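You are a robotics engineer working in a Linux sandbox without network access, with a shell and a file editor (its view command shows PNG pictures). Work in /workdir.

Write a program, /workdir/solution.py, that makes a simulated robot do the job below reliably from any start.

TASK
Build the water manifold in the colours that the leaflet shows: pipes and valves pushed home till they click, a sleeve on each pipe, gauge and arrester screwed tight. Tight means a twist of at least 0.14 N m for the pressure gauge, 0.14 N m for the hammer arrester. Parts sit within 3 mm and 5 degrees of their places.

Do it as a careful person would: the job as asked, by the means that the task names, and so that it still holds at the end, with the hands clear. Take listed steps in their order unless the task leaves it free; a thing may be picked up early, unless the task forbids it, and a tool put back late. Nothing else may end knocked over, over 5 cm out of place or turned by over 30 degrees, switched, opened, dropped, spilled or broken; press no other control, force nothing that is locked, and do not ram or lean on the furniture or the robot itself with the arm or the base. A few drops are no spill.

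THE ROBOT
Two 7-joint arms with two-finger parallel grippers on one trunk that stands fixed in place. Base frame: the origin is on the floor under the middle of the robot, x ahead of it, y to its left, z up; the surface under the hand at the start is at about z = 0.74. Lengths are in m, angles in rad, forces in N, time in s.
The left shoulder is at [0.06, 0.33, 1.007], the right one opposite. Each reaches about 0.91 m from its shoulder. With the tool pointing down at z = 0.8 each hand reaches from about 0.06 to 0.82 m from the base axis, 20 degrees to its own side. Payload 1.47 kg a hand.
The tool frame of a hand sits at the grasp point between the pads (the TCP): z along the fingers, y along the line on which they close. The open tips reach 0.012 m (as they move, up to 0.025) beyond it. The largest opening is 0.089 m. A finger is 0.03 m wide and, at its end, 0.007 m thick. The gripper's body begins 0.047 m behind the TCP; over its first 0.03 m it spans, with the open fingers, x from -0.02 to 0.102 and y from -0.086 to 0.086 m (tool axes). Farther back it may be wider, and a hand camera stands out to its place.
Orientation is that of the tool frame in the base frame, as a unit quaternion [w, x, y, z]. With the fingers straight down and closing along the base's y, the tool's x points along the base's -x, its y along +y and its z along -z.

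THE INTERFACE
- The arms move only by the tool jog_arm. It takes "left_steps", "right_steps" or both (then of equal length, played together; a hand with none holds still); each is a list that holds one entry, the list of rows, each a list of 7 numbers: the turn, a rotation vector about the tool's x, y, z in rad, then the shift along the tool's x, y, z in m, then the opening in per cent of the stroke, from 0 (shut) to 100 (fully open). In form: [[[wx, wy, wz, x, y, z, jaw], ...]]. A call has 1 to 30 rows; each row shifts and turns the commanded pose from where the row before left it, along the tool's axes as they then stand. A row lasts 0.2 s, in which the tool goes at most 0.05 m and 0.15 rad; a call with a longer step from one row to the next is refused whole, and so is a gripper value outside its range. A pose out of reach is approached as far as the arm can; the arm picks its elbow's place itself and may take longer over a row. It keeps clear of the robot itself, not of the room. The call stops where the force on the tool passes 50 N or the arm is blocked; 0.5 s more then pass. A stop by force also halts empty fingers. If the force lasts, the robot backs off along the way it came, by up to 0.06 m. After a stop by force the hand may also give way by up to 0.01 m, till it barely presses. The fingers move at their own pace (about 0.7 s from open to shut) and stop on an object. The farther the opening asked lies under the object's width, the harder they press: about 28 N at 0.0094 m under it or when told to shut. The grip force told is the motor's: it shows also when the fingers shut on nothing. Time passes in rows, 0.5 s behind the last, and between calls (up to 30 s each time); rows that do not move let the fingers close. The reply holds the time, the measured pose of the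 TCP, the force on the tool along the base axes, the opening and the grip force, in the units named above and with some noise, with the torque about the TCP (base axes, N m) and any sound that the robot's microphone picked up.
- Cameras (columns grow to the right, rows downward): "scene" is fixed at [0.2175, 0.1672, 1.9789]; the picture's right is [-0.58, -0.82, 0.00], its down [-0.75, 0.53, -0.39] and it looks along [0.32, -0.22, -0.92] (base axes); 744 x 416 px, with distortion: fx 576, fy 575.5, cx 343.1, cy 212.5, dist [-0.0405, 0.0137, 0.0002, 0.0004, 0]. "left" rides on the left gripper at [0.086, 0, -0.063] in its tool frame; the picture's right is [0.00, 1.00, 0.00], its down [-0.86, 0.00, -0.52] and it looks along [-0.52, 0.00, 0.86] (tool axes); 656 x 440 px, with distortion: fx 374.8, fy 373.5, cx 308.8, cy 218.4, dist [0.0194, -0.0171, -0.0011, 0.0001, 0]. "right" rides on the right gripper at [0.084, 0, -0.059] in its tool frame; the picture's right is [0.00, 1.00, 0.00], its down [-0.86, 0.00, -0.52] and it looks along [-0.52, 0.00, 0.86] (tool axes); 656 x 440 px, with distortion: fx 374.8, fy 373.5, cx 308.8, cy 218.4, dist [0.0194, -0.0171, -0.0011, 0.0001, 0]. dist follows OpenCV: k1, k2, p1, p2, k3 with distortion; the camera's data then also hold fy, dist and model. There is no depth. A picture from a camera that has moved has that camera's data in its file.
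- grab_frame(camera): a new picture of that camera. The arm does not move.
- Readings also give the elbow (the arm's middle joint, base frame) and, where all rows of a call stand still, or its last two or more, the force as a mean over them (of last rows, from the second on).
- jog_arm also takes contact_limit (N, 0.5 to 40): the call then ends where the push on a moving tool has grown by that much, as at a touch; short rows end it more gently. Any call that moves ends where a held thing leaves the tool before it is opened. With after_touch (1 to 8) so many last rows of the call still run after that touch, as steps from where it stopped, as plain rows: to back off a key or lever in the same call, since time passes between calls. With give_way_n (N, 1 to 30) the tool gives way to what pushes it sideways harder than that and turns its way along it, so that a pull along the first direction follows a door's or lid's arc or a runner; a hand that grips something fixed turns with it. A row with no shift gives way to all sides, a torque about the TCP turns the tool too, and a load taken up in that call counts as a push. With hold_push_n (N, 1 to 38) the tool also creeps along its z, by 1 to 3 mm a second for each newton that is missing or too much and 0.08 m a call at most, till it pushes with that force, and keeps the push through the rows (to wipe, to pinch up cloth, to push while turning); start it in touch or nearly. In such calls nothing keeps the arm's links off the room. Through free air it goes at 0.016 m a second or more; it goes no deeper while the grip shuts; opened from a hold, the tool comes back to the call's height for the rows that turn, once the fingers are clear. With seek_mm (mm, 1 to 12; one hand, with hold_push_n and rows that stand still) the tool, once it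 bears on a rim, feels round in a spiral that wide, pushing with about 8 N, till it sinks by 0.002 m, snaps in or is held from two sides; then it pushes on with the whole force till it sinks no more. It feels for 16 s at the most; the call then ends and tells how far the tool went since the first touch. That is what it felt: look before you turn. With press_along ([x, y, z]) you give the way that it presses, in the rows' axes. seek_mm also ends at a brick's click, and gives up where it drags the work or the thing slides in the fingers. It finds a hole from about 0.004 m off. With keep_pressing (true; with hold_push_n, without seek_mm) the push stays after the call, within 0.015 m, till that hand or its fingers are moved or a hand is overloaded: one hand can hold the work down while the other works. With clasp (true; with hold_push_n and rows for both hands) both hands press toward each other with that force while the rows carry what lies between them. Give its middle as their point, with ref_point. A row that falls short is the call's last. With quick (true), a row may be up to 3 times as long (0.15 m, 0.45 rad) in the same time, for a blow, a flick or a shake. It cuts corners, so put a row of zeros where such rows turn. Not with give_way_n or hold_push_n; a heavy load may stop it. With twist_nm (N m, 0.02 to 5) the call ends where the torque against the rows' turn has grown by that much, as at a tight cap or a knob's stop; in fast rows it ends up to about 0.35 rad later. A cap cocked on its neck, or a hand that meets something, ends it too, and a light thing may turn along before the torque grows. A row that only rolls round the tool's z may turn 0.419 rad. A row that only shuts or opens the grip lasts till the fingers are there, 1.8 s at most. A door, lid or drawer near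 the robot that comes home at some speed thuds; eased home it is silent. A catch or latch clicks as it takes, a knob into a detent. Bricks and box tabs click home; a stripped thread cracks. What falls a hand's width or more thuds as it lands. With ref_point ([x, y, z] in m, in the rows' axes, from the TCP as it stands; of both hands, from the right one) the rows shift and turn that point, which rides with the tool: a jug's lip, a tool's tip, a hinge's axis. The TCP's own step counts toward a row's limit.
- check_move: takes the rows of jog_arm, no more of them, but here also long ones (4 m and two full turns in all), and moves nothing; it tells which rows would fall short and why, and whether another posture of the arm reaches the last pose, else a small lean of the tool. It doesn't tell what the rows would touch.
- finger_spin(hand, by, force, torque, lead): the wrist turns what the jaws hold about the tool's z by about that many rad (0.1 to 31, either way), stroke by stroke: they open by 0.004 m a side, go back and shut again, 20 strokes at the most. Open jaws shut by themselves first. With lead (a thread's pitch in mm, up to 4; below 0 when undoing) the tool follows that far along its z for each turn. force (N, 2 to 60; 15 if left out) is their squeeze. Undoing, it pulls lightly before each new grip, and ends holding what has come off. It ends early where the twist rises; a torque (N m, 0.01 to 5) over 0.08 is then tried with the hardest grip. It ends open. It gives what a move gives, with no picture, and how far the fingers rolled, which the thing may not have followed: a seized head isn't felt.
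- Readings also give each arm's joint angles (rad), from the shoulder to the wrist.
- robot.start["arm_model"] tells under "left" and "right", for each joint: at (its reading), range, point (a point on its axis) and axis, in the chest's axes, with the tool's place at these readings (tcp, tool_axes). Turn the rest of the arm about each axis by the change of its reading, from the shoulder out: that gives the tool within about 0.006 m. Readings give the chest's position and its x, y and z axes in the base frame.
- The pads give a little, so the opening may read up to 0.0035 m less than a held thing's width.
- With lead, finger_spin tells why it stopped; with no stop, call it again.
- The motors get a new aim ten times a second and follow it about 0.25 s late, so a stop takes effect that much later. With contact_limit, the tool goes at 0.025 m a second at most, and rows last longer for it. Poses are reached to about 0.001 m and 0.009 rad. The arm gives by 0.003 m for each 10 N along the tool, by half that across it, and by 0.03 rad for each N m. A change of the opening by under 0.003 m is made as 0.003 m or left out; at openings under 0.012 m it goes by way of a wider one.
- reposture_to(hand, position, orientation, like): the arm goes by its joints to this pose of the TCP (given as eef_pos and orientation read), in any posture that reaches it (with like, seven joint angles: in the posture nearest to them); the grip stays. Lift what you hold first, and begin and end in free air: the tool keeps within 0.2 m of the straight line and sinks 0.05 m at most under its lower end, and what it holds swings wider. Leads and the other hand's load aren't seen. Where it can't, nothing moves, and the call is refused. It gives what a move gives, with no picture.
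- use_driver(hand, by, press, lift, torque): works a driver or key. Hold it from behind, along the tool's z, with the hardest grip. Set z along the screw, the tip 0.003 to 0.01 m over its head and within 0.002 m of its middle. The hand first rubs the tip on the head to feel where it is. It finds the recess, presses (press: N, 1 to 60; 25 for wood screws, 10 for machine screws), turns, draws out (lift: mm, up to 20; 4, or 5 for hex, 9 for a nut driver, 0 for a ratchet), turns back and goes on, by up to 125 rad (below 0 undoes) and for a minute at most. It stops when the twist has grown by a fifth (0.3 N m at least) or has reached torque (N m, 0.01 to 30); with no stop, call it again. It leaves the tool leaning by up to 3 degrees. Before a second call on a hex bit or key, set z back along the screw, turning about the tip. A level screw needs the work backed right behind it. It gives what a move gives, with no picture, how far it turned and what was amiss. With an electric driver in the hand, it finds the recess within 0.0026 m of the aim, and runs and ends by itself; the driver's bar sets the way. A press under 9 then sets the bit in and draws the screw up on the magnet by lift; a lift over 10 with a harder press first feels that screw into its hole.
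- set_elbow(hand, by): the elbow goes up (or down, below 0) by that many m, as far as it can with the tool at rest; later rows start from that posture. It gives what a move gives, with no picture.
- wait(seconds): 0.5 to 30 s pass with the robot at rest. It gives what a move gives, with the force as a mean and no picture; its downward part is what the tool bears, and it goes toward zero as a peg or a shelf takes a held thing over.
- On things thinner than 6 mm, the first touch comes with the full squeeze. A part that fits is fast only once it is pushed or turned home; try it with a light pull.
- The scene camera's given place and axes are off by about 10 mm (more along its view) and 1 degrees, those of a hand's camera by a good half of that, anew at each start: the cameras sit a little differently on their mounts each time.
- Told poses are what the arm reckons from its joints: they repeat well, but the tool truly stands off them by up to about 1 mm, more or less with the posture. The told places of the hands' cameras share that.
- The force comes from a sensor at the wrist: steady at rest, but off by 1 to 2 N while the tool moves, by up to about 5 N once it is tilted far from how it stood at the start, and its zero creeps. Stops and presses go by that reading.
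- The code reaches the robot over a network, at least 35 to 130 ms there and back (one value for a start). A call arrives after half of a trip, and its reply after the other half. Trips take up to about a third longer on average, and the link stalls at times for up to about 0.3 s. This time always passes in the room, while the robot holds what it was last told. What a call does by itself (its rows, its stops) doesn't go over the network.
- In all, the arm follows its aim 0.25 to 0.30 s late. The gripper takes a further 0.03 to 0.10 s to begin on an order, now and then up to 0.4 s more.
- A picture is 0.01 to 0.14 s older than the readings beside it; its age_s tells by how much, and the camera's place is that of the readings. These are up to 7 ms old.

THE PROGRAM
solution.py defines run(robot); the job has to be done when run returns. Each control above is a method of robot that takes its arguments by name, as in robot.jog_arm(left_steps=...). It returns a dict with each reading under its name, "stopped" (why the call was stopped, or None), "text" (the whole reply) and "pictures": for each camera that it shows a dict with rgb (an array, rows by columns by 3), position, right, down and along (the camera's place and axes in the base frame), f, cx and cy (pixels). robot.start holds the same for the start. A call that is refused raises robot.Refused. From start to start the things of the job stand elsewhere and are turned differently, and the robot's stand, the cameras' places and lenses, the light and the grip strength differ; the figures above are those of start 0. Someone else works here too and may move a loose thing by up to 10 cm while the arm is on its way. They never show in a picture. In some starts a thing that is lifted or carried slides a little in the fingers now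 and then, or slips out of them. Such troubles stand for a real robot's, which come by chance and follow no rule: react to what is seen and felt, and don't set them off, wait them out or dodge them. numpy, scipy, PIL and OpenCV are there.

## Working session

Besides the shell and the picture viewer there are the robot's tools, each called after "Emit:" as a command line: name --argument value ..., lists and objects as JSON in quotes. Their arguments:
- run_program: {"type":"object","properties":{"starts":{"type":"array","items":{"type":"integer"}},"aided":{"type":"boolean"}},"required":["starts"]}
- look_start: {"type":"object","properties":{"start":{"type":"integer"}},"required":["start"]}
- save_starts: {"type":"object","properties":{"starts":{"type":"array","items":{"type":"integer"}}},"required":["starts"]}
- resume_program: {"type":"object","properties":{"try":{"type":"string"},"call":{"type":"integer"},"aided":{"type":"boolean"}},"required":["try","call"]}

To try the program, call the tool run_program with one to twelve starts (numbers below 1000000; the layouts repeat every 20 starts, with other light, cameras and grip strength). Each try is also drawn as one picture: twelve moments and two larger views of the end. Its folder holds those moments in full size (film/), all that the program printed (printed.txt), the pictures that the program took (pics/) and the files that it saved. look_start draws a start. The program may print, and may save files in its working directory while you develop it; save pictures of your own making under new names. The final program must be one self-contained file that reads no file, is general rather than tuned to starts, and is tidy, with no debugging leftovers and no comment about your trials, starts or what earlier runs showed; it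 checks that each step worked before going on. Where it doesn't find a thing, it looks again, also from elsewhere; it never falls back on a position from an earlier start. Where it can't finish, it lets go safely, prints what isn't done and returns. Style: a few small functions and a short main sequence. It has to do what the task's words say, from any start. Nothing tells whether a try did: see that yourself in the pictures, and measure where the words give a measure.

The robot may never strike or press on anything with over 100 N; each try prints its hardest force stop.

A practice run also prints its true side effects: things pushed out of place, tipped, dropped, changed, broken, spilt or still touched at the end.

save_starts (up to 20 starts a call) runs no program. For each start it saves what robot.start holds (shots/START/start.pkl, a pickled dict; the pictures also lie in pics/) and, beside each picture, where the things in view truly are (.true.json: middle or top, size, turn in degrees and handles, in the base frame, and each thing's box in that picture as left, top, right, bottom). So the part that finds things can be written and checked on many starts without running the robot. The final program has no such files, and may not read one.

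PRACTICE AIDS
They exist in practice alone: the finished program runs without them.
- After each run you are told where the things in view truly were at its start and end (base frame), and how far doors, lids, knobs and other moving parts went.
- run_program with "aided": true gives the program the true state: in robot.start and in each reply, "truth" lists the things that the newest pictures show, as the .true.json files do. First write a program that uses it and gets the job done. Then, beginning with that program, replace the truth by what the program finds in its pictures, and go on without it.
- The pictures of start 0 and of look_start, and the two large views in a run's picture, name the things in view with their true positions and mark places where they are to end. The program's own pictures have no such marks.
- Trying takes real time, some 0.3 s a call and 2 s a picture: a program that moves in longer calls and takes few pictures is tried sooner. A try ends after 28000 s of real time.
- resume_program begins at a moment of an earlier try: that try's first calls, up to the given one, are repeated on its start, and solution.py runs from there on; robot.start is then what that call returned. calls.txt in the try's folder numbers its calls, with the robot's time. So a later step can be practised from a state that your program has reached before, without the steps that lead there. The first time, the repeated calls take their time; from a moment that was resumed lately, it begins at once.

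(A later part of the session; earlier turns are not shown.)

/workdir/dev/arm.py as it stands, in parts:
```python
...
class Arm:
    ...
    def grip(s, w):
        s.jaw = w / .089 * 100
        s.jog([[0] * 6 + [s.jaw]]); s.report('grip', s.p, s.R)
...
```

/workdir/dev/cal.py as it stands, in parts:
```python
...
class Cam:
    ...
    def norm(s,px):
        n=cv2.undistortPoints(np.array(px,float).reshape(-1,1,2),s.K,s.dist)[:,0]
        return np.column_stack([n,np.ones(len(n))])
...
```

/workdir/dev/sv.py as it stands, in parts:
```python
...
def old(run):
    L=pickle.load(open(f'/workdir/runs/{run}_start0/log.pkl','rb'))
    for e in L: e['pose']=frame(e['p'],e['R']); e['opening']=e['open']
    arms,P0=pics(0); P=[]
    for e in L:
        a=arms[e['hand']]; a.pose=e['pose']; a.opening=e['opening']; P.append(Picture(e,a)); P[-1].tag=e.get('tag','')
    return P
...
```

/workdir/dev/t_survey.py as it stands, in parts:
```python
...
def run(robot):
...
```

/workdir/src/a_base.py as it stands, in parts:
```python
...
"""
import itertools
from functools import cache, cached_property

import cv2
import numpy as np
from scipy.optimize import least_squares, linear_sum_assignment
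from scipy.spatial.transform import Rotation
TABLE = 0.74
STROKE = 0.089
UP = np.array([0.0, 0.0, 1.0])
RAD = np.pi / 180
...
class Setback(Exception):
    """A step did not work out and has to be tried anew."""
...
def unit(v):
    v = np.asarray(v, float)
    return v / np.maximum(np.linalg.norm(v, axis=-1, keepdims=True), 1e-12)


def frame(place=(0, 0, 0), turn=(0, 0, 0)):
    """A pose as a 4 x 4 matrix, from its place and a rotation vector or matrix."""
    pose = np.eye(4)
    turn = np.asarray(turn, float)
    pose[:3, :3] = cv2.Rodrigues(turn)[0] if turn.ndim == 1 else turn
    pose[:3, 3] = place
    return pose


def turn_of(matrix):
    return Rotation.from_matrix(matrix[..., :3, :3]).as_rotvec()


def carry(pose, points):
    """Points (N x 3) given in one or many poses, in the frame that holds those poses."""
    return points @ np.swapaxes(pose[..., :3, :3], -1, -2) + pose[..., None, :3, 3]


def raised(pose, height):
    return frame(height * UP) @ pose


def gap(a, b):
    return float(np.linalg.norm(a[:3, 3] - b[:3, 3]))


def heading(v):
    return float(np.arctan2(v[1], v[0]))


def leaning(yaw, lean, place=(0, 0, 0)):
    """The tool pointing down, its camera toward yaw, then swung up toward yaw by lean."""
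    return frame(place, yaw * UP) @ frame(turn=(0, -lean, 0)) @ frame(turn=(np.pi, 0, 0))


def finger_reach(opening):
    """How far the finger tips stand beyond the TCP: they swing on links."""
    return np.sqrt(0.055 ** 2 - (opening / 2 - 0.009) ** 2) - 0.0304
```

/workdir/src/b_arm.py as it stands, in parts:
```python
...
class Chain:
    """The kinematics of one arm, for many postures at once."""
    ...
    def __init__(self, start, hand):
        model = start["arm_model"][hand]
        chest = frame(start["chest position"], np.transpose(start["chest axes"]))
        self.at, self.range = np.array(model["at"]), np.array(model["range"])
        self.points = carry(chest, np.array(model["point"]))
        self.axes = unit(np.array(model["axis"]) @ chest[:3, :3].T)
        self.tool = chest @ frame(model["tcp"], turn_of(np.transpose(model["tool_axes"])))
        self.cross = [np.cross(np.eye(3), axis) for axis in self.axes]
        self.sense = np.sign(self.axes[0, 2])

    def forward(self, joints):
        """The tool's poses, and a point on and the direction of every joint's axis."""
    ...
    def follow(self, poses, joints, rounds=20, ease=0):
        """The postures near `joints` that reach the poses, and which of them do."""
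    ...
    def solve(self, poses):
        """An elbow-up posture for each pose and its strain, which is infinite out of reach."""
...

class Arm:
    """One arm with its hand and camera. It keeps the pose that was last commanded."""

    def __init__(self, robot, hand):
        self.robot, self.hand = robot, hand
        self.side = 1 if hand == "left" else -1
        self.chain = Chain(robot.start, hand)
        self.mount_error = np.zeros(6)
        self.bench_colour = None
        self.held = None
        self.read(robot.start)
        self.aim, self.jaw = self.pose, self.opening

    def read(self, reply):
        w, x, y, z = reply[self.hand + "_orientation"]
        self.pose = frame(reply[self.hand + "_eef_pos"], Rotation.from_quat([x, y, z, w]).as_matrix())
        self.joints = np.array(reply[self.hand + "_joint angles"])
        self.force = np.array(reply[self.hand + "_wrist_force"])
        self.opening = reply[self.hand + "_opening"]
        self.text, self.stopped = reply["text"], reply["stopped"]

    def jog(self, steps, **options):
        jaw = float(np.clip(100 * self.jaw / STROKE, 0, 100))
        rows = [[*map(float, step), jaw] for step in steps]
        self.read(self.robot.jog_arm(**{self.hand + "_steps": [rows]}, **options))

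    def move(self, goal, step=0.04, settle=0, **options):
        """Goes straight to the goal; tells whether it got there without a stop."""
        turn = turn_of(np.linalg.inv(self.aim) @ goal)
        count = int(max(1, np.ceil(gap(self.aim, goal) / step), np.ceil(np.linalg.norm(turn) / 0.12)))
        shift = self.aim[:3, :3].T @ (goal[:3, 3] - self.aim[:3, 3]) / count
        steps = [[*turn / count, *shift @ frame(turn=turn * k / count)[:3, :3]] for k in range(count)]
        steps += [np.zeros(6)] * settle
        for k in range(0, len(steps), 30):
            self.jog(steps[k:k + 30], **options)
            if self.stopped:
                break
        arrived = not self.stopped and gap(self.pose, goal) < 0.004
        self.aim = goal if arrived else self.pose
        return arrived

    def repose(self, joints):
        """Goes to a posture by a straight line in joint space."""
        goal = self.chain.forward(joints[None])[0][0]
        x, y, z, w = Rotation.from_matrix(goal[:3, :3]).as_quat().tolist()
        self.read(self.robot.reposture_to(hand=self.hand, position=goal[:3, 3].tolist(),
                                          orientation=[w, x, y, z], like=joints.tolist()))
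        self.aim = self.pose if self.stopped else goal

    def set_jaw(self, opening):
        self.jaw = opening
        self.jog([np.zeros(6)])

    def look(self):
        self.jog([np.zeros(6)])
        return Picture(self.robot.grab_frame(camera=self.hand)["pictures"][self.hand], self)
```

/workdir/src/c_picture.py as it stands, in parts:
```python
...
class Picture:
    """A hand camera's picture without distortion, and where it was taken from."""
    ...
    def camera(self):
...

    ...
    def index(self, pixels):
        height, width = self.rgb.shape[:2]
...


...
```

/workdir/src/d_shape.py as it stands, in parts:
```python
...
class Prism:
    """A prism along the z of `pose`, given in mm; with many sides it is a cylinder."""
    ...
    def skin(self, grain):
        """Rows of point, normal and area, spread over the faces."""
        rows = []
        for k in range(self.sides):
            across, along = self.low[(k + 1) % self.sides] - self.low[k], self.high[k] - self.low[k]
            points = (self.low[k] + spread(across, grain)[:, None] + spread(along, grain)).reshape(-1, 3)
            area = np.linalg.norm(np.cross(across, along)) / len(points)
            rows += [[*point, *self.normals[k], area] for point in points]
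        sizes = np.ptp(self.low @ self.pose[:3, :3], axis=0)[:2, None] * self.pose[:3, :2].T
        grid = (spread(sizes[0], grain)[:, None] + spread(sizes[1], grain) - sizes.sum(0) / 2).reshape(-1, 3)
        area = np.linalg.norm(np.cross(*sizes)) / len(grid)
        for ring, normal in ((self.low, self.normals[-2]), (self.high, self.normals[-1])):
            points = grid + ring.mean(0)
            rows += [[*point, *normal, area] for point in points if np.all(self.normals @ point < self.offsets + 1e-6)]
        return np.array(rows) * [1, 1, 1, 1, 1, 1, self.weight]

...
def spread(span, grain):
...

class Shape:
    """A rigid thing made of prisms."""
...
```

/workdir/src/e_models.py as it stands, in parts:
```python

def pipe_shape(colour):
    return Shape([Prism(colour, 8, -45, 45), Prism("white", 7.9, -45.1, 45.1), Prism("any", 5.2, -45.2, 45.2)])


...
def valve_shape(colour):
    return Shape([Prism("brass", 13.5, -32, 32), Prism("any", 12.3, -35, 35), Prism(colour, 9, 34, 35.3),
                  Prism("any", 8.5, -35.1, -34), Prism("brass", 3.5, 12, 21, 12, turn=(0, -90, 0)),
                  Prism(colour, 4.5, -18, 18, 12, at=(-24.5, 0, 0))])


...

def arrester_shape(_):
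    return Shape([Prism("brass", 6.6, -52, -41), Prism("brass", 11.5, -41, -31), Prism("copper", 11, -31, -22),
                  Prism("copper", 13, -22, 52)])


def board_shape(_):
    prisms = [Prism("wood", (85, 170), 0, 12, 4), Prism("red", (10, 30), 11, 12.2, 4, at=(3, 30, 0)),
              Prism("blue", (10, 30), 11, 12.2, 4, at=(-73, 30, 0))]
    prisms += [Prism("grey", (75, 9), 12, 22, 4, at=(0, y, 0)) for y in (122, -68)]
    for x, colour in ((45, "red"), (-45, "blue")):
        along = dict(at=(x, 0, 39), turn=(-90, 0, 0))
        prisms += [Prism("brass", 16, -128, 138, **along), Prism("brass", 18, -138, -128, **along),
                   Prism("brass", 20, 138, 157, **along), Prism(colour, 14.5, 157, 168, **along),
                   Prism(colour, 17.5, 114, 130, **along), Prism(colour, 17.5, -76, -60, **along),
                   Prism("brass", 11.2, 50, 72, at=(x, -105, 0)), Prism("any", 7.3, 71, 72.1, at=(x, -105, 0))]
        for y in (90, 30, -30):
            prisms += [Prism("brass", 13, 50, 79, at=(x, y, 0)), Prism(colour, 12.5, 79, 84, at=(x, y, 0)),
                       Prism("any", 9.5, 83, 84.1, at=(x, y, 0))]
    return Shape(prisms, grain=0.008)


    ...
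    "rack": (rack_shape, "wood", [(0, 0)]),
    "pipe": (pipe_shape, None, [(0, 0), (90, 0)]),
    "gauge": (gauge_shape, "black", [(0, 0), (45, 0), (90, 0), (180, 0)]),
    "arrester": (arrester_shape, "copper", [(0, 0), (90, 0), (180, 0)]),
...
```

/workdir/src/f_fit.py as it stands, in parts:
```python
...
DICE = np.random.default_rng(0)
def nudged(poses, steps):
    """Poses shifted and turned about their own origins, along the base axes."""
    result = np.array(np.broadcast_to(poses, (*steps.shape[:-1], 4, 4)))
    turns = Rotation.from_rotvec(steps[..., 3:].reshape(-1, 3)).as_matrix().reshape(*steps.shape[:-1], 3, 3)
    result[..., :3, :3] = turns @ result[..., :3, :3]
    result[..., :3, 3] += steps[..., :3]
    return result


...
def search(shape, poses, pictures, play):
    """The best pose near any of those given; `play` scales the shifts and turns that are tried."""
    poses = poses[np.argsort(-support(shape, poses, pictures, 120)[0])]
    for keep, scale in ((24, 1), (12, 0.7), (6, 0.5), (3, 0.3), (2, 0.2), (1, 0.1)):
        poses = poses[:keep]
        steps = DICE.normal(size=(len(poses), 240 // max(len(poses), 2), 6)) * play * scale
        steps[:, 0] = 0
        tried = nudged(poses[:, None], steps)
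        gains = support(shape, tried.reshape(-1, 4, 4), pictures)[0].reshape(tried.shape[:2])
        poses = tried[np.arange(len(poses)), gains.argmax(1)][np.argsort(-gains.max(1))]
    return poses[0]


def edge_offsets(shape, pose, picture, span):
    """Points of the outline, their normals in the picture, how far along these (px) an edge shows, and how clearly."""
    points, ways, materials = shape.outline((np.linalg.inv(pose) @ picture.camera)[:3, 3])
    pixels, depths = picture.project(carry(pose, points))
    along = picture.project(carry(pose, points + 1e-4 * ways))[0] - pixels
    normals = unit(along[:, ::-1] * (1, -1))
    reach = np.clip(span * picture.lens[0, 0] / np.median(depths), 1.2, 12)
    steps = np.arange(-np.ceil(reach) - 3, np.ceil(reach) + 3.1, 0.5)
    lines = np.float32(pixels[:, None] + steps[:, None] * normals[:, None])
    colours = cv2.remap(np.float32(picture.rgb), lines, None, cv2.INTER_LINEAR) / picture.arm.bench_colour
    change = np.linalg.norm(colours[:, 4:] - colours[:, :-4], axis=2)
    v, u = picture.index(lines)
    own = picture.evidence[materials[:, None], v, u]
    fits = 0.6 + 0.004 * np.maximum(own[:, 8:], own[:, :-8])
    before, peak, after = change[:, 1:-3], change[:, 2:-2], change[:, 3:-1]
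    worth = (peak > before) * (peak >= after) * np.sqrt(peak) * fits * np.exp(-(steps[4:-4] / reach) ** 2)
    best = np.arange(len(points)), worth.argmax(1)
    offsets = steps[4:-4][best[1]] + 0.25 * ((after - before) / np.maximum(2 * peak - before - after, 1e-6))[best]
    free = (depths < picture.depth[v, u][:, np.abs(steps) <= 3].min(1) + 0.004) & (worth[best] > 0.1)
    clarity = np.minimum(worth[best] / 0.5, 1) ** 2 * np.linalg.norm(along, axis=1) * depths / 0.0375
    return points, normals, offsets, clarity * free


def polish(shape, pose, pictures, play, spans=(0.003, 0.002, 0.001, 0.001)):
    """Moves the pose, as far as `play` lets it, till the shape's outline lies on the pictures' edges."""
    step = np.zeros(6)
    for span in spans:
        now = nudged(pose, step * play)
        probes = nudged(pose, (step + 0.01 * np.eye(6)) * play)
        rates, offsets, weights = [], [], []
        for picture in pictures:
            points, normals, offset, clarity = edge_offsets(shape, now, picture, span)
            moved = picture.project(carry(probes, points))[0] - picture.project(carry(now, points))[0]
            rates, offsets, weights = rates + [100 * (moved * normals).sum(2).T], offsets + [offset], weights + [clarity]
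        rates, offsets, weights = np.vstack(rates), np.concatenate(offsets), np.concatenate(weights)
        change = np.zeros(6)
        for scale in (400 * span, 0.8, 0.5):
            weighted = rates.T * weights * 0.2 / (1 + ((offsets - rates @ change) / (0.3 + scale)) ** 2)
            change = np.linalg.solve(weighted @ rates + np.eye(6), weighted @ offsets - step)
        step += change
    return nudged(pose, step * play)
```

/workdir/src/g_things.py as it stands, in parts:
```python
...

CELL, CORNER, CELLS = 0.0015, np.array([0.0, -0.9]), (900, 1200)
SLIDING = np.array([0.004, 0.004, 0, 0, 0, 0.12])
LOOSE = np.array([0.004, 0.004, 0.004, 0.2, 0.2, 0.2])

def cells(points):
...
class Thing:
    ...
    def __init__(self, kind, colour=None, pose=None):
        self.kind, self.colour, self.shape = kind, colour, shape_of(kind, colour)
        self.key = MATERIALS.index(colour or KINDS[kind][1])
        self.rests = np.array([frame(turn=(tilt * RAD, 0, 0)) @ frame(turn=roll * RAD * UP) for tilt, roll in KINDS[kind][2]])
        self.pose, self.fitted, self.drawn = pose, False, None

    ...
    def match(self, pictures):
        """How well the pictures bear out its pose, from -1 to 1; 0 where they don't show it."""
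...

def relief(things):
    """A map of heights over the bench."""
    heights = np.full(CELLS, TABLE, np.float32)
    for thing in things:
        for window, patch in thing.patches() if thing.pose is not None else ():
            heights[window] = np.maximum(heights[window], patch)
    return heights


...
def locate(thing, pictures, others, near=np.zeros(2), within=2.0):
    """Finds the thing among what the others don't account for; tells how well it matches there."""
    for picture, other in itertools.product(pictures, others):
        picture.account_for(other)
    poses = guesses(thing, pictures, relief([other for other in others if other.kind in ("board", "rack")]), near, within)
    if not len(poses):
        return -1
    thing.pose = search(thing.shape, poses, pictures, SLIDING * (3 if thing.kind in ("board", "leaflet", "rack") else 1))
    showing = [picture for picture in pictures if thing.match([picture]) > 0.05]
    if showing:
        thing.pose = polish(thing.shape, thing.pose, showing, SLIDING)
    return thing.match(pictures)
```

View /workdir/tmp/m.png

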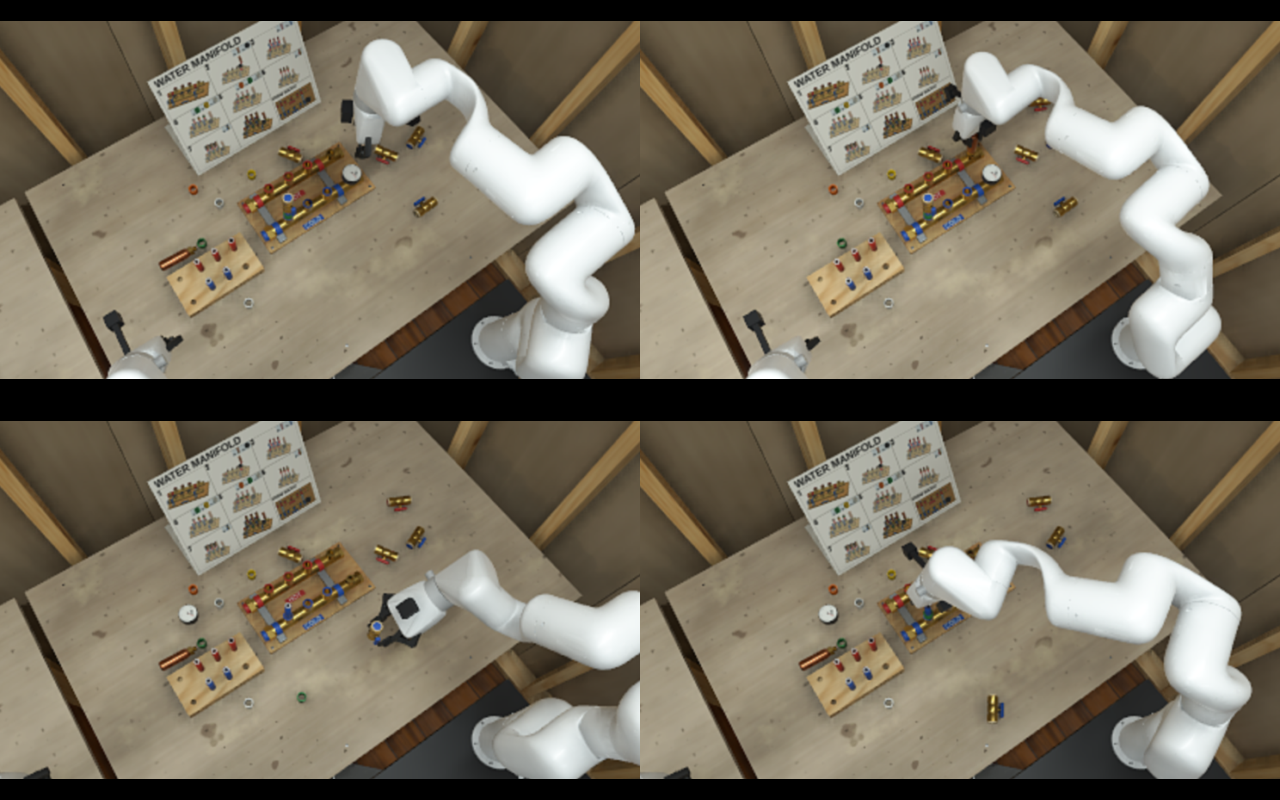

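```bash
cd /workdir && python3 - <<'E'
s=open('src/a_base.py').read()
s=s.replace("import itertools\n","import itertools\nfrom collections import namedtuple\n").replace("least_squares, linear_sum_assignment","least_squares")
s=s.replace('''def frame(place=(0, 0, 0), turn=(0, 0, 0)):
    """A pose as a 4 x 4 matrix, from its place and a rotation vector or matrix."""
    pose = np.eye(4)
    turn = np.asarray(turn, float)
    pose[:3, :3] = cv2.Rodrigues(turn)[0] if turn.ndim == 1 else turn
    pose[:3, 3] = place
    return pose
''','''def frame(place=(0, 0, 0), turn=(0, 0, 0)):
    """Poses as 4 x 4 matrices, from their places and rotation vectors."""
    place, turn = np.broadcast_arrays(np.asarray(place, float), np.asarray(turn, float))
    pose = np.tile(np.eye(4), (*place.shape[:-1], 1, 1))
    pose[..., :3, :3] = Rotation.from_rotvec(turn.reshape(-1, 3).copy()).as_matrix().reshape(*turn.shape, 3)
    pose[..., :3, 3] = place
    return pose


def along(axis, amounts):
    return np.multiply.outer(amounts, np.eye(3)[axis])
''')
s=s.replace("return frame(height * UP) @ pose","return frame(along(2, height)) @ pose")
s=s.replace("return float(np.arctan2(v[1], v[0]))","return np.arctan2(v[..., 1], v[..., 0])")
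s=s.replace("frame(place, yaw * UP) @ frame(turn=(0, -lean, 0))","frame(place, along(2, yaw)) @ frame(turn=along(1, -lean))")
open('src/a_base.py','w').write(s)

s=open('src/b_arm.py').read()
s=s.replace('np.transpose(start["chest axes"]))','turn_of(np.transpose(start["chest axes"])))')
s=s[:s.index('class Arm:')]+'''class Arm:
    """One arm with its hand and camera. It keeps the pose that was last commanded."""

    def __init__(self, robot, hand):
        self.robot, self.hand = robot, hand
        self.side = 1 if hand == "left" else -1
        self.chain = Chain(robot.start, hand)
        self.rest = self.chain.solve(leaning(0, 0.3, (0.33, 0.48 * self.side, 1.1))[None])[0][0]
        self.mount_error, self.bench_colour = np.zeros(6), None
        self.held, self.grip, self.told = None, None, ""
        self.read(robot.start)
        self.aim, self.jaw = self.pose, self.opening

    def read(self, reply):
        w, x, y, z = reply[self.hand + "_orientation"]
        self.pose = frame(reply[self.hand + "_eef_pos"], Rotation.from_quat([x, y, z, w]).as_rotvec())
        self.joints = np.array(reply[self.hand + "_joint angles"])
        self.force = np.array(reply[self.hand + "_wrist_force"])
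        self.opening = reply[self.hand + "_opening"]
        self.stopped = reply["stopped"]
        self.told += reply["text"]

    def call(self, control, **arguments):
        """Works a control of the robot and notices when a held part is gone."""
        try:
            self.read(getattr(self.robot, control)(**arguments))
        except self.robot.Refused as refusal:
            raise Setback(f"the robot refused: {refusal}")
        if self.held and self.opening < 0.006:
            self.aim, self.held.pose, self.held = self.pose, None, None
            raise Setback("it slipped out of the fingers")

    def jog(self, steps, **options):
        jaw = float(np.clip(100 * self.jaw / STROKE, 0, 100))
        self.call("jog_arm", **{self.hand + "_steps": [[[*map(float, step), jaw] for step in steps]]}, **options)

    def move(self, goal, step=0.025, settle=0, **options):
        """Goes straight to the goal; tells whether it got there without a stop."""
        turn = turn_of(np.linalg.inv(self.aim) @ goal)
        count = int(max(1, np.ceil(gap(self.aim, goal) / step), np.ceil(np.linalg.norm(turn) / 0.1)))
        shift = self.aim[:3, :3].T @ (goal[:3, 3] - self.aim[:3, 3]) / count
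        steps = [[*turn / count, *shift @ frame(turn=turn * k / count)[:3, :3]] for k in range(count)]
        steps += [np.zeros(6)] * settle
        for k in range(0, len(steps), 30):
            self.jog(steps[k:k + 30], **options)
            if self.stopped:
                break
        arrived = not self.stopped and gap(self.pose, goal) < 0.004
        self.aim = goal if arrived else self.pose
        return arrived

    def repose(self, joints):
        """Goes to a posture by a straight line in joint space."""
        goal = self.chain.forward(joints[None])[0][0]
        x, y, z, w = Rotation.from_matrix(goal[:3, :3]).as_quat().tolist()
        self.call("reposture_to", hand=self.hand, position=goal[:3, 3].tolist(), orientation=[w, x, y, z],
                  like=joints.tolist())
        self.aim = self.pose if self.stopped else goal
        if self.stopped:
            raise Setback("the arm was stopped on its way")

    def push(self, force, rows=10, **options):
        """Presses straight down."""
        self.jog(np.zeros((rows, 6)), hold_push_n=force, press_along=(-self.pose[2, :3]).tolist(), **options)
        self.aim = raised(self.pose, -0.0003 * max(0, self.force[2]))

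    def set_jaw(self, opening):
        self.jaw = opening
        self.jog([np.zeros(6)])

    def look(self):
        self.jog([np.zeros(6)])
        return Picture(self.robot.grab_frame(camera=self.hand)["pictures"][self.hand], self)
'''
open('src/b_arm.py','w').write(s)

s=open('src/e_models.py').read()
s=s.replace('Prism(colour, 9, 34, 35.3),','Prism(colour, 9, 34, 35.3, weight=3),').replace('at=(-24.5, 0, 0))','at=(-24.5, 0, 0), weight=2)')
s=s.replace('''def board_shape(_):''','''def port_shape(colour, at=(0, 0, 0)):
    return Shape([Prism("brass", 13, 50, 79, at=at), Prism(colour, 12.5, 79, 84, at=at), Prism("any", 9.5, 83, 84.1, at=at)],
                 grain=0.002)


def thread_shape(_, at=(0, 0, 0)):
    return Shape([Prism("brass", 11.2, 50, 72, at=at), Prism("any", 7.3, 71, 72.1, at=at)], grain=0.002)


def board_shape(_):''')
a=s.index('        along = dict(at=(x, 0, 39)'); b=s.index('    return Shape(prisms, grain=0.008)')
s=s[:a]+'''        bar = dict(at=(x, 0, 39), turn=(-90, 0, 0))
        prisms += [Prism("brass", 16, -128, 138, **bar), Prism("brass", 18, -138, -128, **bar),
                   Prism("brass", 20, 138, 157, **bar), Prism(colour, 14.5, 157, 168, **bar),
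                   Prism(colour, 17.5, 114, 130, **bar), Prism(colour, 17.5, -76, -60, **bar)]
        prisms += thread_shape(None, (x, THREAD, 0)).prisms
        prisms += [prism for y in PORTS for prism in port_shape(colour, (x, y, 0)).prisms]
'''+s[b:]
s=s.replace('for x, colour in ((45, "red"), (-45, "blue")):','for colour, x in BARS.items():')
s=s.replace('''def pipe_shape(colour):''','''BARS, PORTS, THREAD = {"red": 45, "blue": -45}, (90, 30, -30), -105


def pipe_shape(colour):''')
s=s.replace('''[(0, 0), (45, 0), (90, 0), (180, 0)]''','''[(0, 0), (52, 0), (90, 0), (180, 0)]''')
s=s.replace('''    "pipe": (pipe_shape''','''    "port": (port_shape, None, [(0, 0)]),
    "thread": (thread_shape, "brass", [(0, 0)]),
    "pipe": (pipe_shape''')
open('src/e_models.py','w').write(s)

s=open('src/f_fit.py').read()
s=s.replace('''    result = np.array(np.broadcast_to(poses, (*steps.shape[:-1], 4, 4)))
    turns = Rotation.from_rotvec(steps[..., 3:].reshape(-1, 3)).as_matrix().reshape(*steps.shape[:-1], 3, 3)
    result[..., :3, :3] = turns @ result[..., :3, :3]
    result[..., :3, 3] += steps[..., :3]
    return result
''','''    result = frame(turn=steps[..., 3:]) @ poses
    result[..., :3, 3] = poses[..., :3, 3] + steps[..., :3]
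    return result
''')
s=s.replace("`play` scales the shifts and turns that are tried","the rows of `play` are the likely shifts and turns")
s=s.replace("6)) * play * scale","6)) @ play * scale").replace("nudged(pose, step * play)","nudged(pose, step @ play)").replace("np.eye(6)) * play)","np.eye(6)) @ play)")
s=s.replace("along = picture.project","run = picture.project").replace("unit(along[:, ::-1]","unit(run[:, ::-1]").replace("norm(along, axis=1)","norm(run, axis=1)")
open('src/f_fit.py','w').write(s)

s=open('src/d_shape.py').read()
s=s.replace("across, along = self.low","across, upward = self.low").replace("spread(along, grain)","spread(upward, grain)").replace("np.cross(across, along)","np.cross(across, upward)")
open('src/d_shape.py','w').write(s)

s=open('src/g_things.py').read()
s=s.replace("np.array([0.0, -0.9]), (900, 1200)","np.array([0.15, -0.81]), (700, 1080)")
s=s.replace("SLIDING = np.array(","SLIDING = np.diag(").replace("LOOSE = np.array(","LOOSE = np.diag(")
s=s.replace("self.pose, self.fitted, self.drawn = pose, False, None","self.pose, self.drawn = pose, None\n        self.socket, self.needs, self.fitted = None, None, False")
s=s.replace('''def relief(things):''','''    def refine(self, pictures, play):
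        """Improves its pose; tells how well it matches then."""
        starts = [self.pose] + [self.pose @ frame(turn=(np.pi, 0, 0))] * (self.kind == "valve")
        self.pose = search(self.shape, np.array(starts), pictures, play)
        showing = [picture for picture in pictures if self.match([picture]) > 0.05]
        if showing:
            self.pose = polish(self.shape, self.pose, showing, play)
        return self.match(pictures)


def relief(things):''').replace("mean())\n\n\n    def refine","mean())\n\n    def refine")
a=s.index("    showing = [picture for picture in pictures if thing.match")
s=s[:a]+'''    match, resting = thing.refine(pictures, SLIDING), thing.pose
    if thing.kind in FITS and thing.refine(pictures, LOOSE) < match + 0.12:
        thing.pose = resting
    return thing.match(pictures)
'''
open('src/g_things.py','w').write(s)
open('src/e_models.py','a').write('''
# For each kind of part, the heights of its middle over the bench: where it meets its socket,
# where it ends going in freely, and where it is home.
FITS = {"gauge": (0.106, 0.1006, 0.095), "arrester": (0.124, 0.119, 0.1134), "pipe": (0.129, 0.1075, 0.106),
        "sleeve": (0.161, 0.101, 0.095), "valve": (0.186, 0.1645, 0.163)}
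SCREWED = ("gauge", "arrester")
''')
E
cat > src/h_room.py <<'E'


# ---------------------------------------------------------------- room for the hand

# Balls that cover the hand (x, y, z, radius) and points on the fingers (x, outward, behind the tip).
PALM = np.array([*[(x, y, -55, 13) for x in (-12, 12) for y in (-40, -20, 0, 20, 40)], (0, -30, -80, 32), (0, 30, -80, 32),
                 (0, -15, -112, 46), (0, 15, -112, 46), (0, 0, -155, 50), (0, 0, -200, 50), (0, 0, -250, 55),
                 (90, 0, -78, 32), (60, 0, -115, 22)]) / 1000
FINGERS = np.array([(x, side * out, back, 1) for side in (1, -1) for x in (-15, -7.5, 0, 7.5, 15) for out, back in
                    ((0.01, 0), (7.5, 0), (7.5, 7), (0.01, 14), (14, 14), (14, 27), (24, 40), (45, 55), (45, 70))]) / 1000


def hand_balls(tools, openings, widths):
    """The hand at many poses; the finger tips are taken as far out as they get when they close to the widths."""
    balls = np.tile(np.vstack([FINGERS, PALM]), (len(tools), 1, 1))
    balls[:, :len(FINGERS), 1] += np.sign(FINGERS[:, 1]) * np.reshape(openings, (-1, 1)) / 2
    balls[:, :len(FINGERS), 2] = finger_reach(np.reshape(widths, (-1, 1))) - FINGERS[:, 2]
    balls[..., :3] = carry(tools, balls[..., :3])
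    return balls


def forearm_balls(arm, joints):
    points = arm.chain.forward(joints)[1]
    centres = points[:, 5:6] + np.array([[0], [0.25], [0.5], [0.75]]) * (points[:, 3:4] - points[:, 5:6])
    return np.dstack([centres, np.full(centres.shape[:2], 0.072)])


class Room:
    """The free room over the bench, from maps of the greatest height within growing distances."""
    REACHES = np.array([0, 1, 2, 3, 4, 6, 8, 11, 15, 20, 26, 34, 44, 56, 66])

    def __init__(self, things):
        heights, layers = relief(things), []
        heights[heights < TABLE + 1e-4] = 0
        for reach in range(self.REACHES[-1] + 1):
            layers += [heights] * (reach in self.REACHES)
            heights = cv2.dilate(heights, cv2.getStructuringElement((cv2.MORPH_CROSS, cv2.MORPH_RECT)[reach % 2], (3, 3)))
        self.layers, self.inner = np.dstack(layers), np.float32([0, *(self.REACHES[:-1] + 0.5) * CELL])

    def distance(self, points):
        above = np.maximum(0, np.float32(points[..., 2:3]) - self.layers[cells(points)])
        return np.minimum(np.sqrt((above ** 2 + self.inner ** 2).min(-1)), self.REACHES[-1] * CELL)

    def slack(self, arm, balls):
        """How far each set of balls stays from the things, the arm's own foot and the other arm at rest."""
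        foot = np.linalg.norm(balls[..., :2] - arm.chain.points[0, :2], axis=-1) - 0.08
        other = np.maximum(arm.side * balls[..., 1] + 0.36, balls[..., 0] - 0.52)
        return (np.minimum(self.distance(balls), np.minimum(foot, other)) - balls[..., 3]).min(-1)

    def leeway(self, arm, joints):
        """The slack of the whole arm with what it holds, the bench included, in many postures."""
        tools = arm.chain.forward(joints)[0]
        balls = [hand_balls(tools, arm.opening if arm.held else STROKE, 0.02), forearm_balls(arm, joints)]
        if arm.held:
            skin = arm.held.shape.skin[0]
            points = carry(tools @ np.linalg.inv(arm.grip), skin[::len(skin) // 80, :3])
            balls.append(np.dstack([points, np.zeros(points.shape[:2])]))
        balls = np.hstack(balls)
        return np.minimum(self.slack(arm, balls), (balls[..., 2] - balls[..., 3]).min(1) - TABLE)

    def rate(self, arm, tools, openings, widths):
        """For each pose of the tool: how awkward it is (infinite if it can't be taken), and the posture."""
        costs, joints = np.full(len(tools), np.inf), np.zeros((len(tools), 7))
        wrists = tools[:, :3, 3] - 0.25 * tools[:, :3, 2]
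        some = np.flatnonzero((tools[:, 2, 2] < -0.3) & (np.linalg.norm(wrists - arm.chain.points[0], axis=1) < 0.75))
        balls = hand_balls(tools[some], *(np.broadcast_to(size, len(tools))[some] for size in (openings, widths)))
        slack = np.where((balls[..., 2] - balls[..., 3]).min(1) > TABLE, self.slack(arm, balls), -1)
        some, slack = some[slack > 0], slack[slack > 0]
        if len(some):
            joints[some], strain = arm.chain.solve(tools[some])
            slack = np.minimum(slack, self.slack(arm, forearm_balls(arm, joints[some])))
            lifts = arm.chain.follow(raised(tools[some], 0.05), joints[some], rounds=12)[1]
            costs[some] = np.where(lifts & (slack > 0), strain + 2.5 * np.exp(-np.abs(slack) / 0.004), np.inf)
        return costs, joints

    def spots(self, near, count=5):
        """Free places on the front of the bench, apart from each other."""
        grid = np.array([(x, y, TABLE) for x in np.arange(0.39, 0.66, 0.015) for y in np.arange(-0.45, 0.46, 0.015)])
        free = self.distance(grid)
        worth = np.where(free > 0.045, free - 0.05 * np.abs(grid[:, 1] - near) - 0.15 * np.abs(grid[:, 0] - 0.43), -np.inf)
        spots = []
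        while len(spots) < count and np.isfinite(worth.max()):
            spots.append(grid[worth.argmax()])
            worth[np.linalg.norm(grid - spots[-1], axis=1) < 0.08] = -np.inf
        return np.reshape(spots, (-1, 3))


def overhead(arm, room, tool, joints, least):
    """The lowest pose straight over the tool's where the hand is free, and its posture."""
    tools = raised(tool, least + np.arange(0, 0.2, 0.01))
    postures, reached = arm.chain.follow(tools, np.tile(joints, (len(tools), 1)))
    best = np.argmax(np.where(reached, np.minimum(room.leeway(arm, postures), 0.014), -1))
    return tools[best], postures[best]


def rise(arm, room, least=0.0):
    arm.move(overhead(arm, room, arm.pose, arm.joints, least)[0], step=0.02)


def between(a, b, step):
    return np.linspace(a, b, int(np.ceil(np.abs(b - a).max() / step + 1e-6)) + 1)[1:]


def travel(arm, room, goal):
    """Goes to a posture on the lowest way that is free."""
    lifts = np.array([0, 0.03, 0.06, 0.1, 0.15, 0.22])
    over_start, over_goal = (arm.chain.follow(raised(arm.chain.forward(end[None])[0], lifts), np.tile(end, (len(lifts), 1)))[0]
                             for end in (arm.joints, goal))
    pairs = sorted(itertools.product(range(len(lifts)), repeat=2), key=lambda pair: sum(pair) + max(pair))
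    needed = min(0.012, room.leeway(arm, np.array([arm.joints, goal])).min() - 0.002)
    for detour, (a, b) in itertools.product(([], [arm.rest]), pairs):
        way = [arm.joints, *[over_start[a]] * (a > 0), *detour, *[over_goal[b]] * (b > 0), goal]
        if room.leeway(arm, np.vstack([between(*leg, 0.02) for leg in itertools.pairwise(way)])).min() > needed:
            for leg in itertools.pairwise(way):
                for posture in between(*leg, 1.2):
                    arm.repose(posture)
            return
    raise Setback("there is no free way")
E
cat > src/i_plan.py <<'E'


# ---------------------------------------------------------------- choosing grasps and moves

# Where along its axis a part may be taken (mm): the best place standing, the best lying, and others.
HEIGHTS = {"pipe": (20, 0, -20), "sleeve": (0, 0), "valve": (12, 0, 27), "gauge": (0, 0, -20),
           "arrester": (32, 5, -12, -42)}
LEANS = np.array([0, 10, -10, 20, -20, 30, -30, 45, -45, 60, -60]) * RAD
RELEASE = 0.01

Grasps = namedtuple("Grasps", "grip width opening cost style")
Move = namedtuple("Move", "cost arm grip width opening pick put place final")


def standing(thing, pose):
    return pose[2, 2] > 0.97 or (thing.kind in ("pipe", "sleeve") and pose[2, 2] < -0.97)


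def spans(thing, grips, margin):
    """Where, along the closing line, the part begins and ends between the pads; and how far it reaches back."""
    points = carry(np.linalg.inv(grips), thing.shape.skin[0][::3, :3])
    inside = (np.abs(points[..., 0]) < 0.015 + margin) & (points[..., 2] < 0.024 + margin)
    return (np.where(inside, points[..., 1], 1).min(1), np.where(inside, points[..., 1], -1).max(1),
            np.where(np.abs(points[..., 0]) < 0.025, points[..., 2], 0).min(1))


def grasps(thing, pose):
    """Ways to close the fingers, on a level line, across the part's axis."""
    heights, on_end = np.array(HEIGHTS[thing.kind]) / 1000, abs(pose[2, 2]) > 0.97
    round_ = on_end and thing.kind != "valve"
    offsets = np.arange(0, 360, 15) if round_ else (0, 20, -20, 90, 160, 180, 200, 270) if on_end else (0, 180)
    yaw, lean, height, depth = (grid.ravel() for grid in np.meshgrid(
        np.array(offsets) * RAD, LEANS, np.unique(heights), (0.016,) if standing(thing, pose) else (0.016, 0.023)))
    pads = carry(pose, along(2, height))
    tools = leaning(heading(pose[:3, 0 if on_end else 2]) + yaw, lean, pads) @ frame(along(2, -depth))
    floor = carry(pose, thing.shape.corners)[:, 2].min()
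    lift = np.maximum(0, max(floor, TABLE) + 0.0018 - (tools[:, 2, 3] - 0.0246 * np.cos(lean) - 0.015 * np.abs(np.sin(lean))))
    grips = np.linalg.inv(pose) @ raised(tools, lift)
    (low, high, back), (firm_low, firm_high, _) = spans(thing, grips, 0.002), spans(thing, grips, -0.001)
    grips, widths = grips @ frame(along(1, (low + high) / 2)), high - low
    grips = grips @ frame(along(2, 0.0246 - finger_reach(np.clip(widths, 0, STROKE))))
    best = heights[0] * np.sign(pose[2, 2]) if standing(thing, pose) else heights[1]
    costs = 12 * np.abs(height - best) + 40 * (depth - 0.016) + 15 * lift + 0.4 * lean ** 2
    styles = np.unique(np.column_stack([yaw * (not round_), lean, height, depth]), axis=0, return_inverse=True)[1].ravel()
    keep = (back > -0.04) & (widths > 0) & (widths < firm_high - firm_low + 0.004)
    return Grasps(np.tile(grips[keep], (2, 1, 1)), np.tile(widths[keep], 2), np.add.outer((0.016, 0.007), widths[keep]).ravel(),
                  np.add.outer((0, 0.8), costs[keep]).ravel(), np.tile(styles[keep], 2))


class Planner:
    """Finds the moves that bring one part from where it is into its socket."""

    def __init__(self, arms, thing, room, whim=0.0):
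        self.arms, self.thing, self.room, self.whim = arms, thing, room, whim

    def picks(self, pose):
        """For each arm, the best grasp of each style that it can take, and the postures for them."""
        options = grasps(self.thing, pose)
        for arm in self.arms:
            costs, joints = self.room.rate(arm, pose @ options.grip, options.opening, options.width)
            costs += options.cost + self.whim * DICE.random(len(costs))
            order = np.argsort(costs)[:np.isfinite(costs).sum()]
            best = order[np.unique(options.style[order], return_index=True)[1]]
            yield arm, Grasps(*(column[best] for column in options._replace(cost=costs))), joints[best]

    def best_move(self, picks, places_for, final):
        """The cheapest pair of a grasp and one of the places that `places_for` gives for it."""
        best = Move(np.inf, *[None] * 8)
        for arm, options, joints in picks:
            places, extra = places_for(options.grip)
            some = np.argsort(options.cost + extra)[:min(20, np.isfinite(extra).sum())]
            if len(some):
                places = np.broadcast_to(places, (len(extra), *places.shape[-3:]))[some]
                widths = np.repeat(options.width[some], places.shape[1])
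                costs, puts = self.room.rate(arm, (places @ options.grip[some, None]).reshape(-1, 4, 4), widths + RELEASE, widths)
                costs += np.repeat((options.cost + extra)[some], places.shape[1]) + self.whim * DICE.random(len(costs))
                k = costs.argmin()
                g = some[k // places.shape[1]]
                if costs[k] < best.cost:
                    best = Move(costs[k], arm, options.grip[g], options.width[g], options.opening[g], joints[g], puts[k],
                                places.reshape(-1, 4, 4)[k], final)
        return best

    def upright(self, place, grips, yaws):
        """The part standing at a place, turned by the yaws; how far the tool leans there."""
        flip = (grips[:, 2, 2] > 0) * (self.thing.kind in ("pipe", "sleeve"))
        places = (place @ frame(turn=along(2, yaws))) @ frame(turn=along(0, np.pi * flip))[:, None]
        return places, np.arccos(np.clip(-(places[:, 0] @ grips)[:, 2, 2], -1, 1))

    def in_socket(self, grips):
        kind = self.thing.kind
        places, lean = self.upright(seat(self.thing, FITS[kind][1]), grips, np.arange(0, 1 if kind == "valve" else 360, 20) * RAD)
        extra = np.where(lean < (2 if kind in SCREWED else 47) * RAD, 2.5 * lean ** 2, np.inf)
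        if kind == "valve":
            extra += np.where(np.abs(grips[:, 1, 1]) > 0.9, 0.25 * (grips[:, 0, 0] > 0), np.inf)
        return places, extra

    def stood_at(self, spot, grips):
        place = frame(spot - self.thing.shape.corners[:, 2].min() * UP)
        places, lean = self.upright(place, grips, np.arange(0, 360, 30) * RAD)
        return places, np.where(lean < 68 * RAD, 0.3 * lean ** 2, np.inf)

    def laid_at(self, spot, grips):
        """The part lying at a spot with the fingers closing on a level line."""
        across = unit(grips[:, :3, 1] * (1, 1, 0))
        up = np.cross(UP, across)
        up *= np.where((up * grips[:, :3, 2]).sum(1) > 0, -1, 1)[:, None]
        lying = frame(turn=turn_of(np.stack([np.broadcast_to(UP, up.shape), np.cross(up, UP), up], 1)))
        lying = raised(lying, -carry(lying, self.thing.shape.corners)[..., 2].min(1))
        return frame(spot, along(2, np.arange(0, 360, 45) * RAD)) @ lying[:, None], np.zeros(len(grips))

    def plan(self, pose, stops=2, may_fit=True):
        """The first move of the best way, with at most so many stops on the bench; its cost is that of the whole way."""
        picks = list(self.picks(pose))
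        best = self.best_move(picks if may_fit else [], self.in_socket, True)
        for places_for, further in ((self.stood_at, 0), (self.laid_at, 1))[:stops]:
            if best.cost > 2.5 + 3 * further:
                spots = self.room.spots(self.thing.socket.pose[1, 3])
                moves = sorted((self.best_move(picks, partial(places_for, spot), False) for spot in spots), key=lambda move: move.cost)
                for move in moves[:3]:
                    if move.cost + 1.5 < best.cost:
                        total = move.cost + 1.2 + self.plan(move.place, further).cost
                        best = move._replace(cost=total) if total < best.cost else best
        return best


def seat(thing, height):
    """The part's pose over its socket, with its middle so high over the bench."""
    place = thing.home.copy()
    place[:3, 3] = *thing.socket.pose[:2, 3], TABLE + height
    return place
E
sed -i 's/from functools import cache, cached_property/from functools import cache, cached_property, partial/' src/a_base.py
sed -i 's/self.socket, self.needs, self.fitted = None, None, False/self.home, self.socket, self.needs, self.fitted = None, None, None, False/' src/g_things.py
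cd dev; sed -i "s/e\['pose'\]=frame(e\['p'\],e\['R'\])/e['pose']=frame(e['p'],turn_of(np.array(e['R'])))/" sv.py
(OMP_NUM_THREADS=1 python3 det.py "range(0,10)" > ../tmp/d0.txt & OMP_NUM_THREADS=1 python3 det.py "range(10,20)" > ../tmp/d1.txt; wait); cat ../tmp/d0.txt ../tmp/d1.txt
```

```text
0 b0.51 l0.89 r0.51 p0.44 p0.38 p0.17 p0.59 p0.43 p0.47 g0.80 a0.82 v0.49 v0.56 v0.60 v0.63 v0.67 v0.73 s0.78 s0.66 s0.77 s0.90 s0.81 s0.77 | err 2.5 1.4 1.9 45s
1 b0.50 l0.85 r0.51 p0.44 p0.38 p0.38 p0.53 p0.38 p0.37 g0.75 a0.81 v0.67 v0.54 v0.59 v0.56 v0.64 v0.60 s0.93 s0.91 s0.60 s0.64 s0.80 s0.77 | err 2.8 2.9 0.9 26s
2 b0.51 l0.92 r0.62 p0.36 p0.34 p0.38 p0.31 p0.37 p0.32 g0.69 a0.76 v0.42 v0.53 v0.65 v0.55 v0.63 v0.72 s0.75 s0.55 s0.71 s0.77 s0.72 s0.61 | err 1.6 1.4 1.7 26s
3 b0.50 l0.90 r0.58 p0.36 p0.43 p0.36 p0.48 p0.42 p0.37 g0.82 a0.80 v0.60 v0.58 v0.54 v0.61 v0.61 v0.50 s0.65 s0.70 s0.75 s0.79 s0.67 s0.65 | err 2.2 2.0 2.0 24s
4 b0.50 l0.88 r0.58 p0.45 p0.46 p0.38 p0.57 p0.45 p0.44 g0.75 a0.81 v0.58 v0.69 v0.52 v0.65 v0.72 v0.65 s0.92 s0.81 s0.74 s0.65 s0.68 s0.75 | err 1.5 1.3 2.0 26s
5 b0.59 l0.91 r0.50 p0.43 p0.31 p0.30 p0.43 p0.38 p0.31 g0.78 a0.84 v0.68 v0.50 v0.50 v0.71 v0.66 v0.77 s0.74 s0.59 s0.82 s0.45 s0.77 s0.74 | err 2.3 3.0 1.8 29s
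6 b0.51 l0.86 r0.57 p0.43 p0.30 p0.36 p0.43 p0.42 p0.43 g0.75 a0.76 v0.66 v0.55 v0.66 v0.66 v0.69 v0.62 s0.70 s0.68 s0.55 s0.78 s0.75 s0.61 | err 2.3 2.7 1.8 26s
7 b0.52 l0.86 r0.53 p0.38 p0.49 p0.44 p0.35 p0.30 p0.36 g0.77 a0.82 v0.58 v0.59 v0.70 v0.61 v0.73 v0.62 s0.77 s0.69 s0.79 s0.75 s0.76 s0.76 | err 1.7 2.3 1.3 25s
8 b0.55 l0.90 r0.58 p0.36 p0.33 p0.32 p0.49 p0.42 p0.32 g0.72 a0.74 v0.52 v0.68 v0.43 v0.58 v0.62 v0.39 s0.87 s0.77 s0.81 s0.64 s0.64 s0.55 | err 2.3 2.1 3.0 25s
9 b0.51 l0.90 r0.58 p0.50 p0.46 p0.50 p0.41 p0.48 p0.41 g0.70 a0.68 v0.53 v0.62 v0.46 v0.54 v0.61 v0.63 s0.65 s0.69 s0.54 s0.67 s0.66 s0.59 | err 2.3 2.8 0.7 24s
10 b0.52 l0.92 r0.57 p0.51 p0.37 p0.36 p0.45 p0.36 p0.39 g0.80 a0.85 v0.56 v0.60 v0.66 v0.52 v0.76 v0.71 s0.78 s0.77 s0.45 s0.70 s0.76 s0.80 | err 1.7 1.4 1.8 43s
11 b0.49 l0.87 r0.57 p0.33 p0.32 p0.48 p0.45 p0.39 p0.43 g0.78 a0.77 v0.54 v0.59 v0.52 v0.63 v0.72 v0.55 s0.74 s0.78 s0.52 s0.56 s0.71 s0.71 | err 2.1 2.4 1.3 28s
12 b0.56 l0.87 r0.51 p0.33 p0.16 p0.36 p0.33 p0.34 p0.27 g0.30 a0.72 v0.68 v0.51 v0.66 v0.65 v0.58 v0.64 s0.78 s0.72 s0.57 s0.78 s0.73 s0.71 | err 1.3 1.5 0.6 25s
13 b0.52 l0.83 r0.51 p0.36 p0.26 p0.35 p0.48 p0.33 p0.23 g0.79 a0.74 v0.49 v0.66 v0.61 v0.50 v0.58 v0.55 s0.80 s0.72 s0.72 s0.64 s0.63 s0.78 | err 2.5 2.7 2.9 25s
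14 b0.57 l0.89 r0.49 p0.39 p0.33 p0.36 p0.34 p0.40 p0.34 g0.72 a0.81 v0.50 v0.59 v0.44 v0.55 v0.52 v0.65 s0.80 s0.86 s0.78 s0.75 s0.69 s0.73 | err 2.4 2.4 1.0 27s
15 b0.58 l0.91 r0.45 p0.44 p0.25 p0.35 p0.41 p0.41 p0.47 g0.75 a0.84 v0.61 v0.67 v0.49 v0.67 v0.57 v0.54 s0.68 s0.82 s0.79 s0.72 s0.70 s0.70 | err 3.0 2.7 3.3 28s
16 b0.53 l0.91 r0.55 p0.37 p0.37 p0.39 p0.43 p0.34 p0.38 g0.76 a0.81 v0.64 v0.57 v0.61 v0.59 v0.52 v0.56 s0.68 s0.87 s0.54 s0.70 s0.70 s0.59 | err 2.7 2.8 1.8 27s
17 b0.57 l0.92 r0.56 p0.39 p0.42 p0.40 p0.44 p0.39 p0.38 g0.78 a0.82 v0.59 v0.52 v0.50 v0.68 v0.65 v0.62 s0.77 s0.68 s0.69 s0.61 s0.70 s0.69 | err 2.1 2.6 1.5 25s
18 b0.54 l0.90 r0.56 p0.39 p0.30 p0.30 p0.46 p0.31 p0.26 g0.72 a0.88 v0.52 v0.50 v0.56 v0.73 v0.75 v0.63 s0.73 s0.79 s0.91 s0.83 s0.72 s0.79 | err 2.4 2.8 1.4 24s
19 b0.54 l0.89 r0.58 p0.45 p0.42 p0.29 p0.50 p0.44 p0.36 g0.82 a0.83 v0.49 v0.60 v0.62 v0.48 v0.61 v0.63 s0.92 s0.65 s0.72 s0.84 s0.78 s0.53 | err 2.2 2.6 2.1 25s
```

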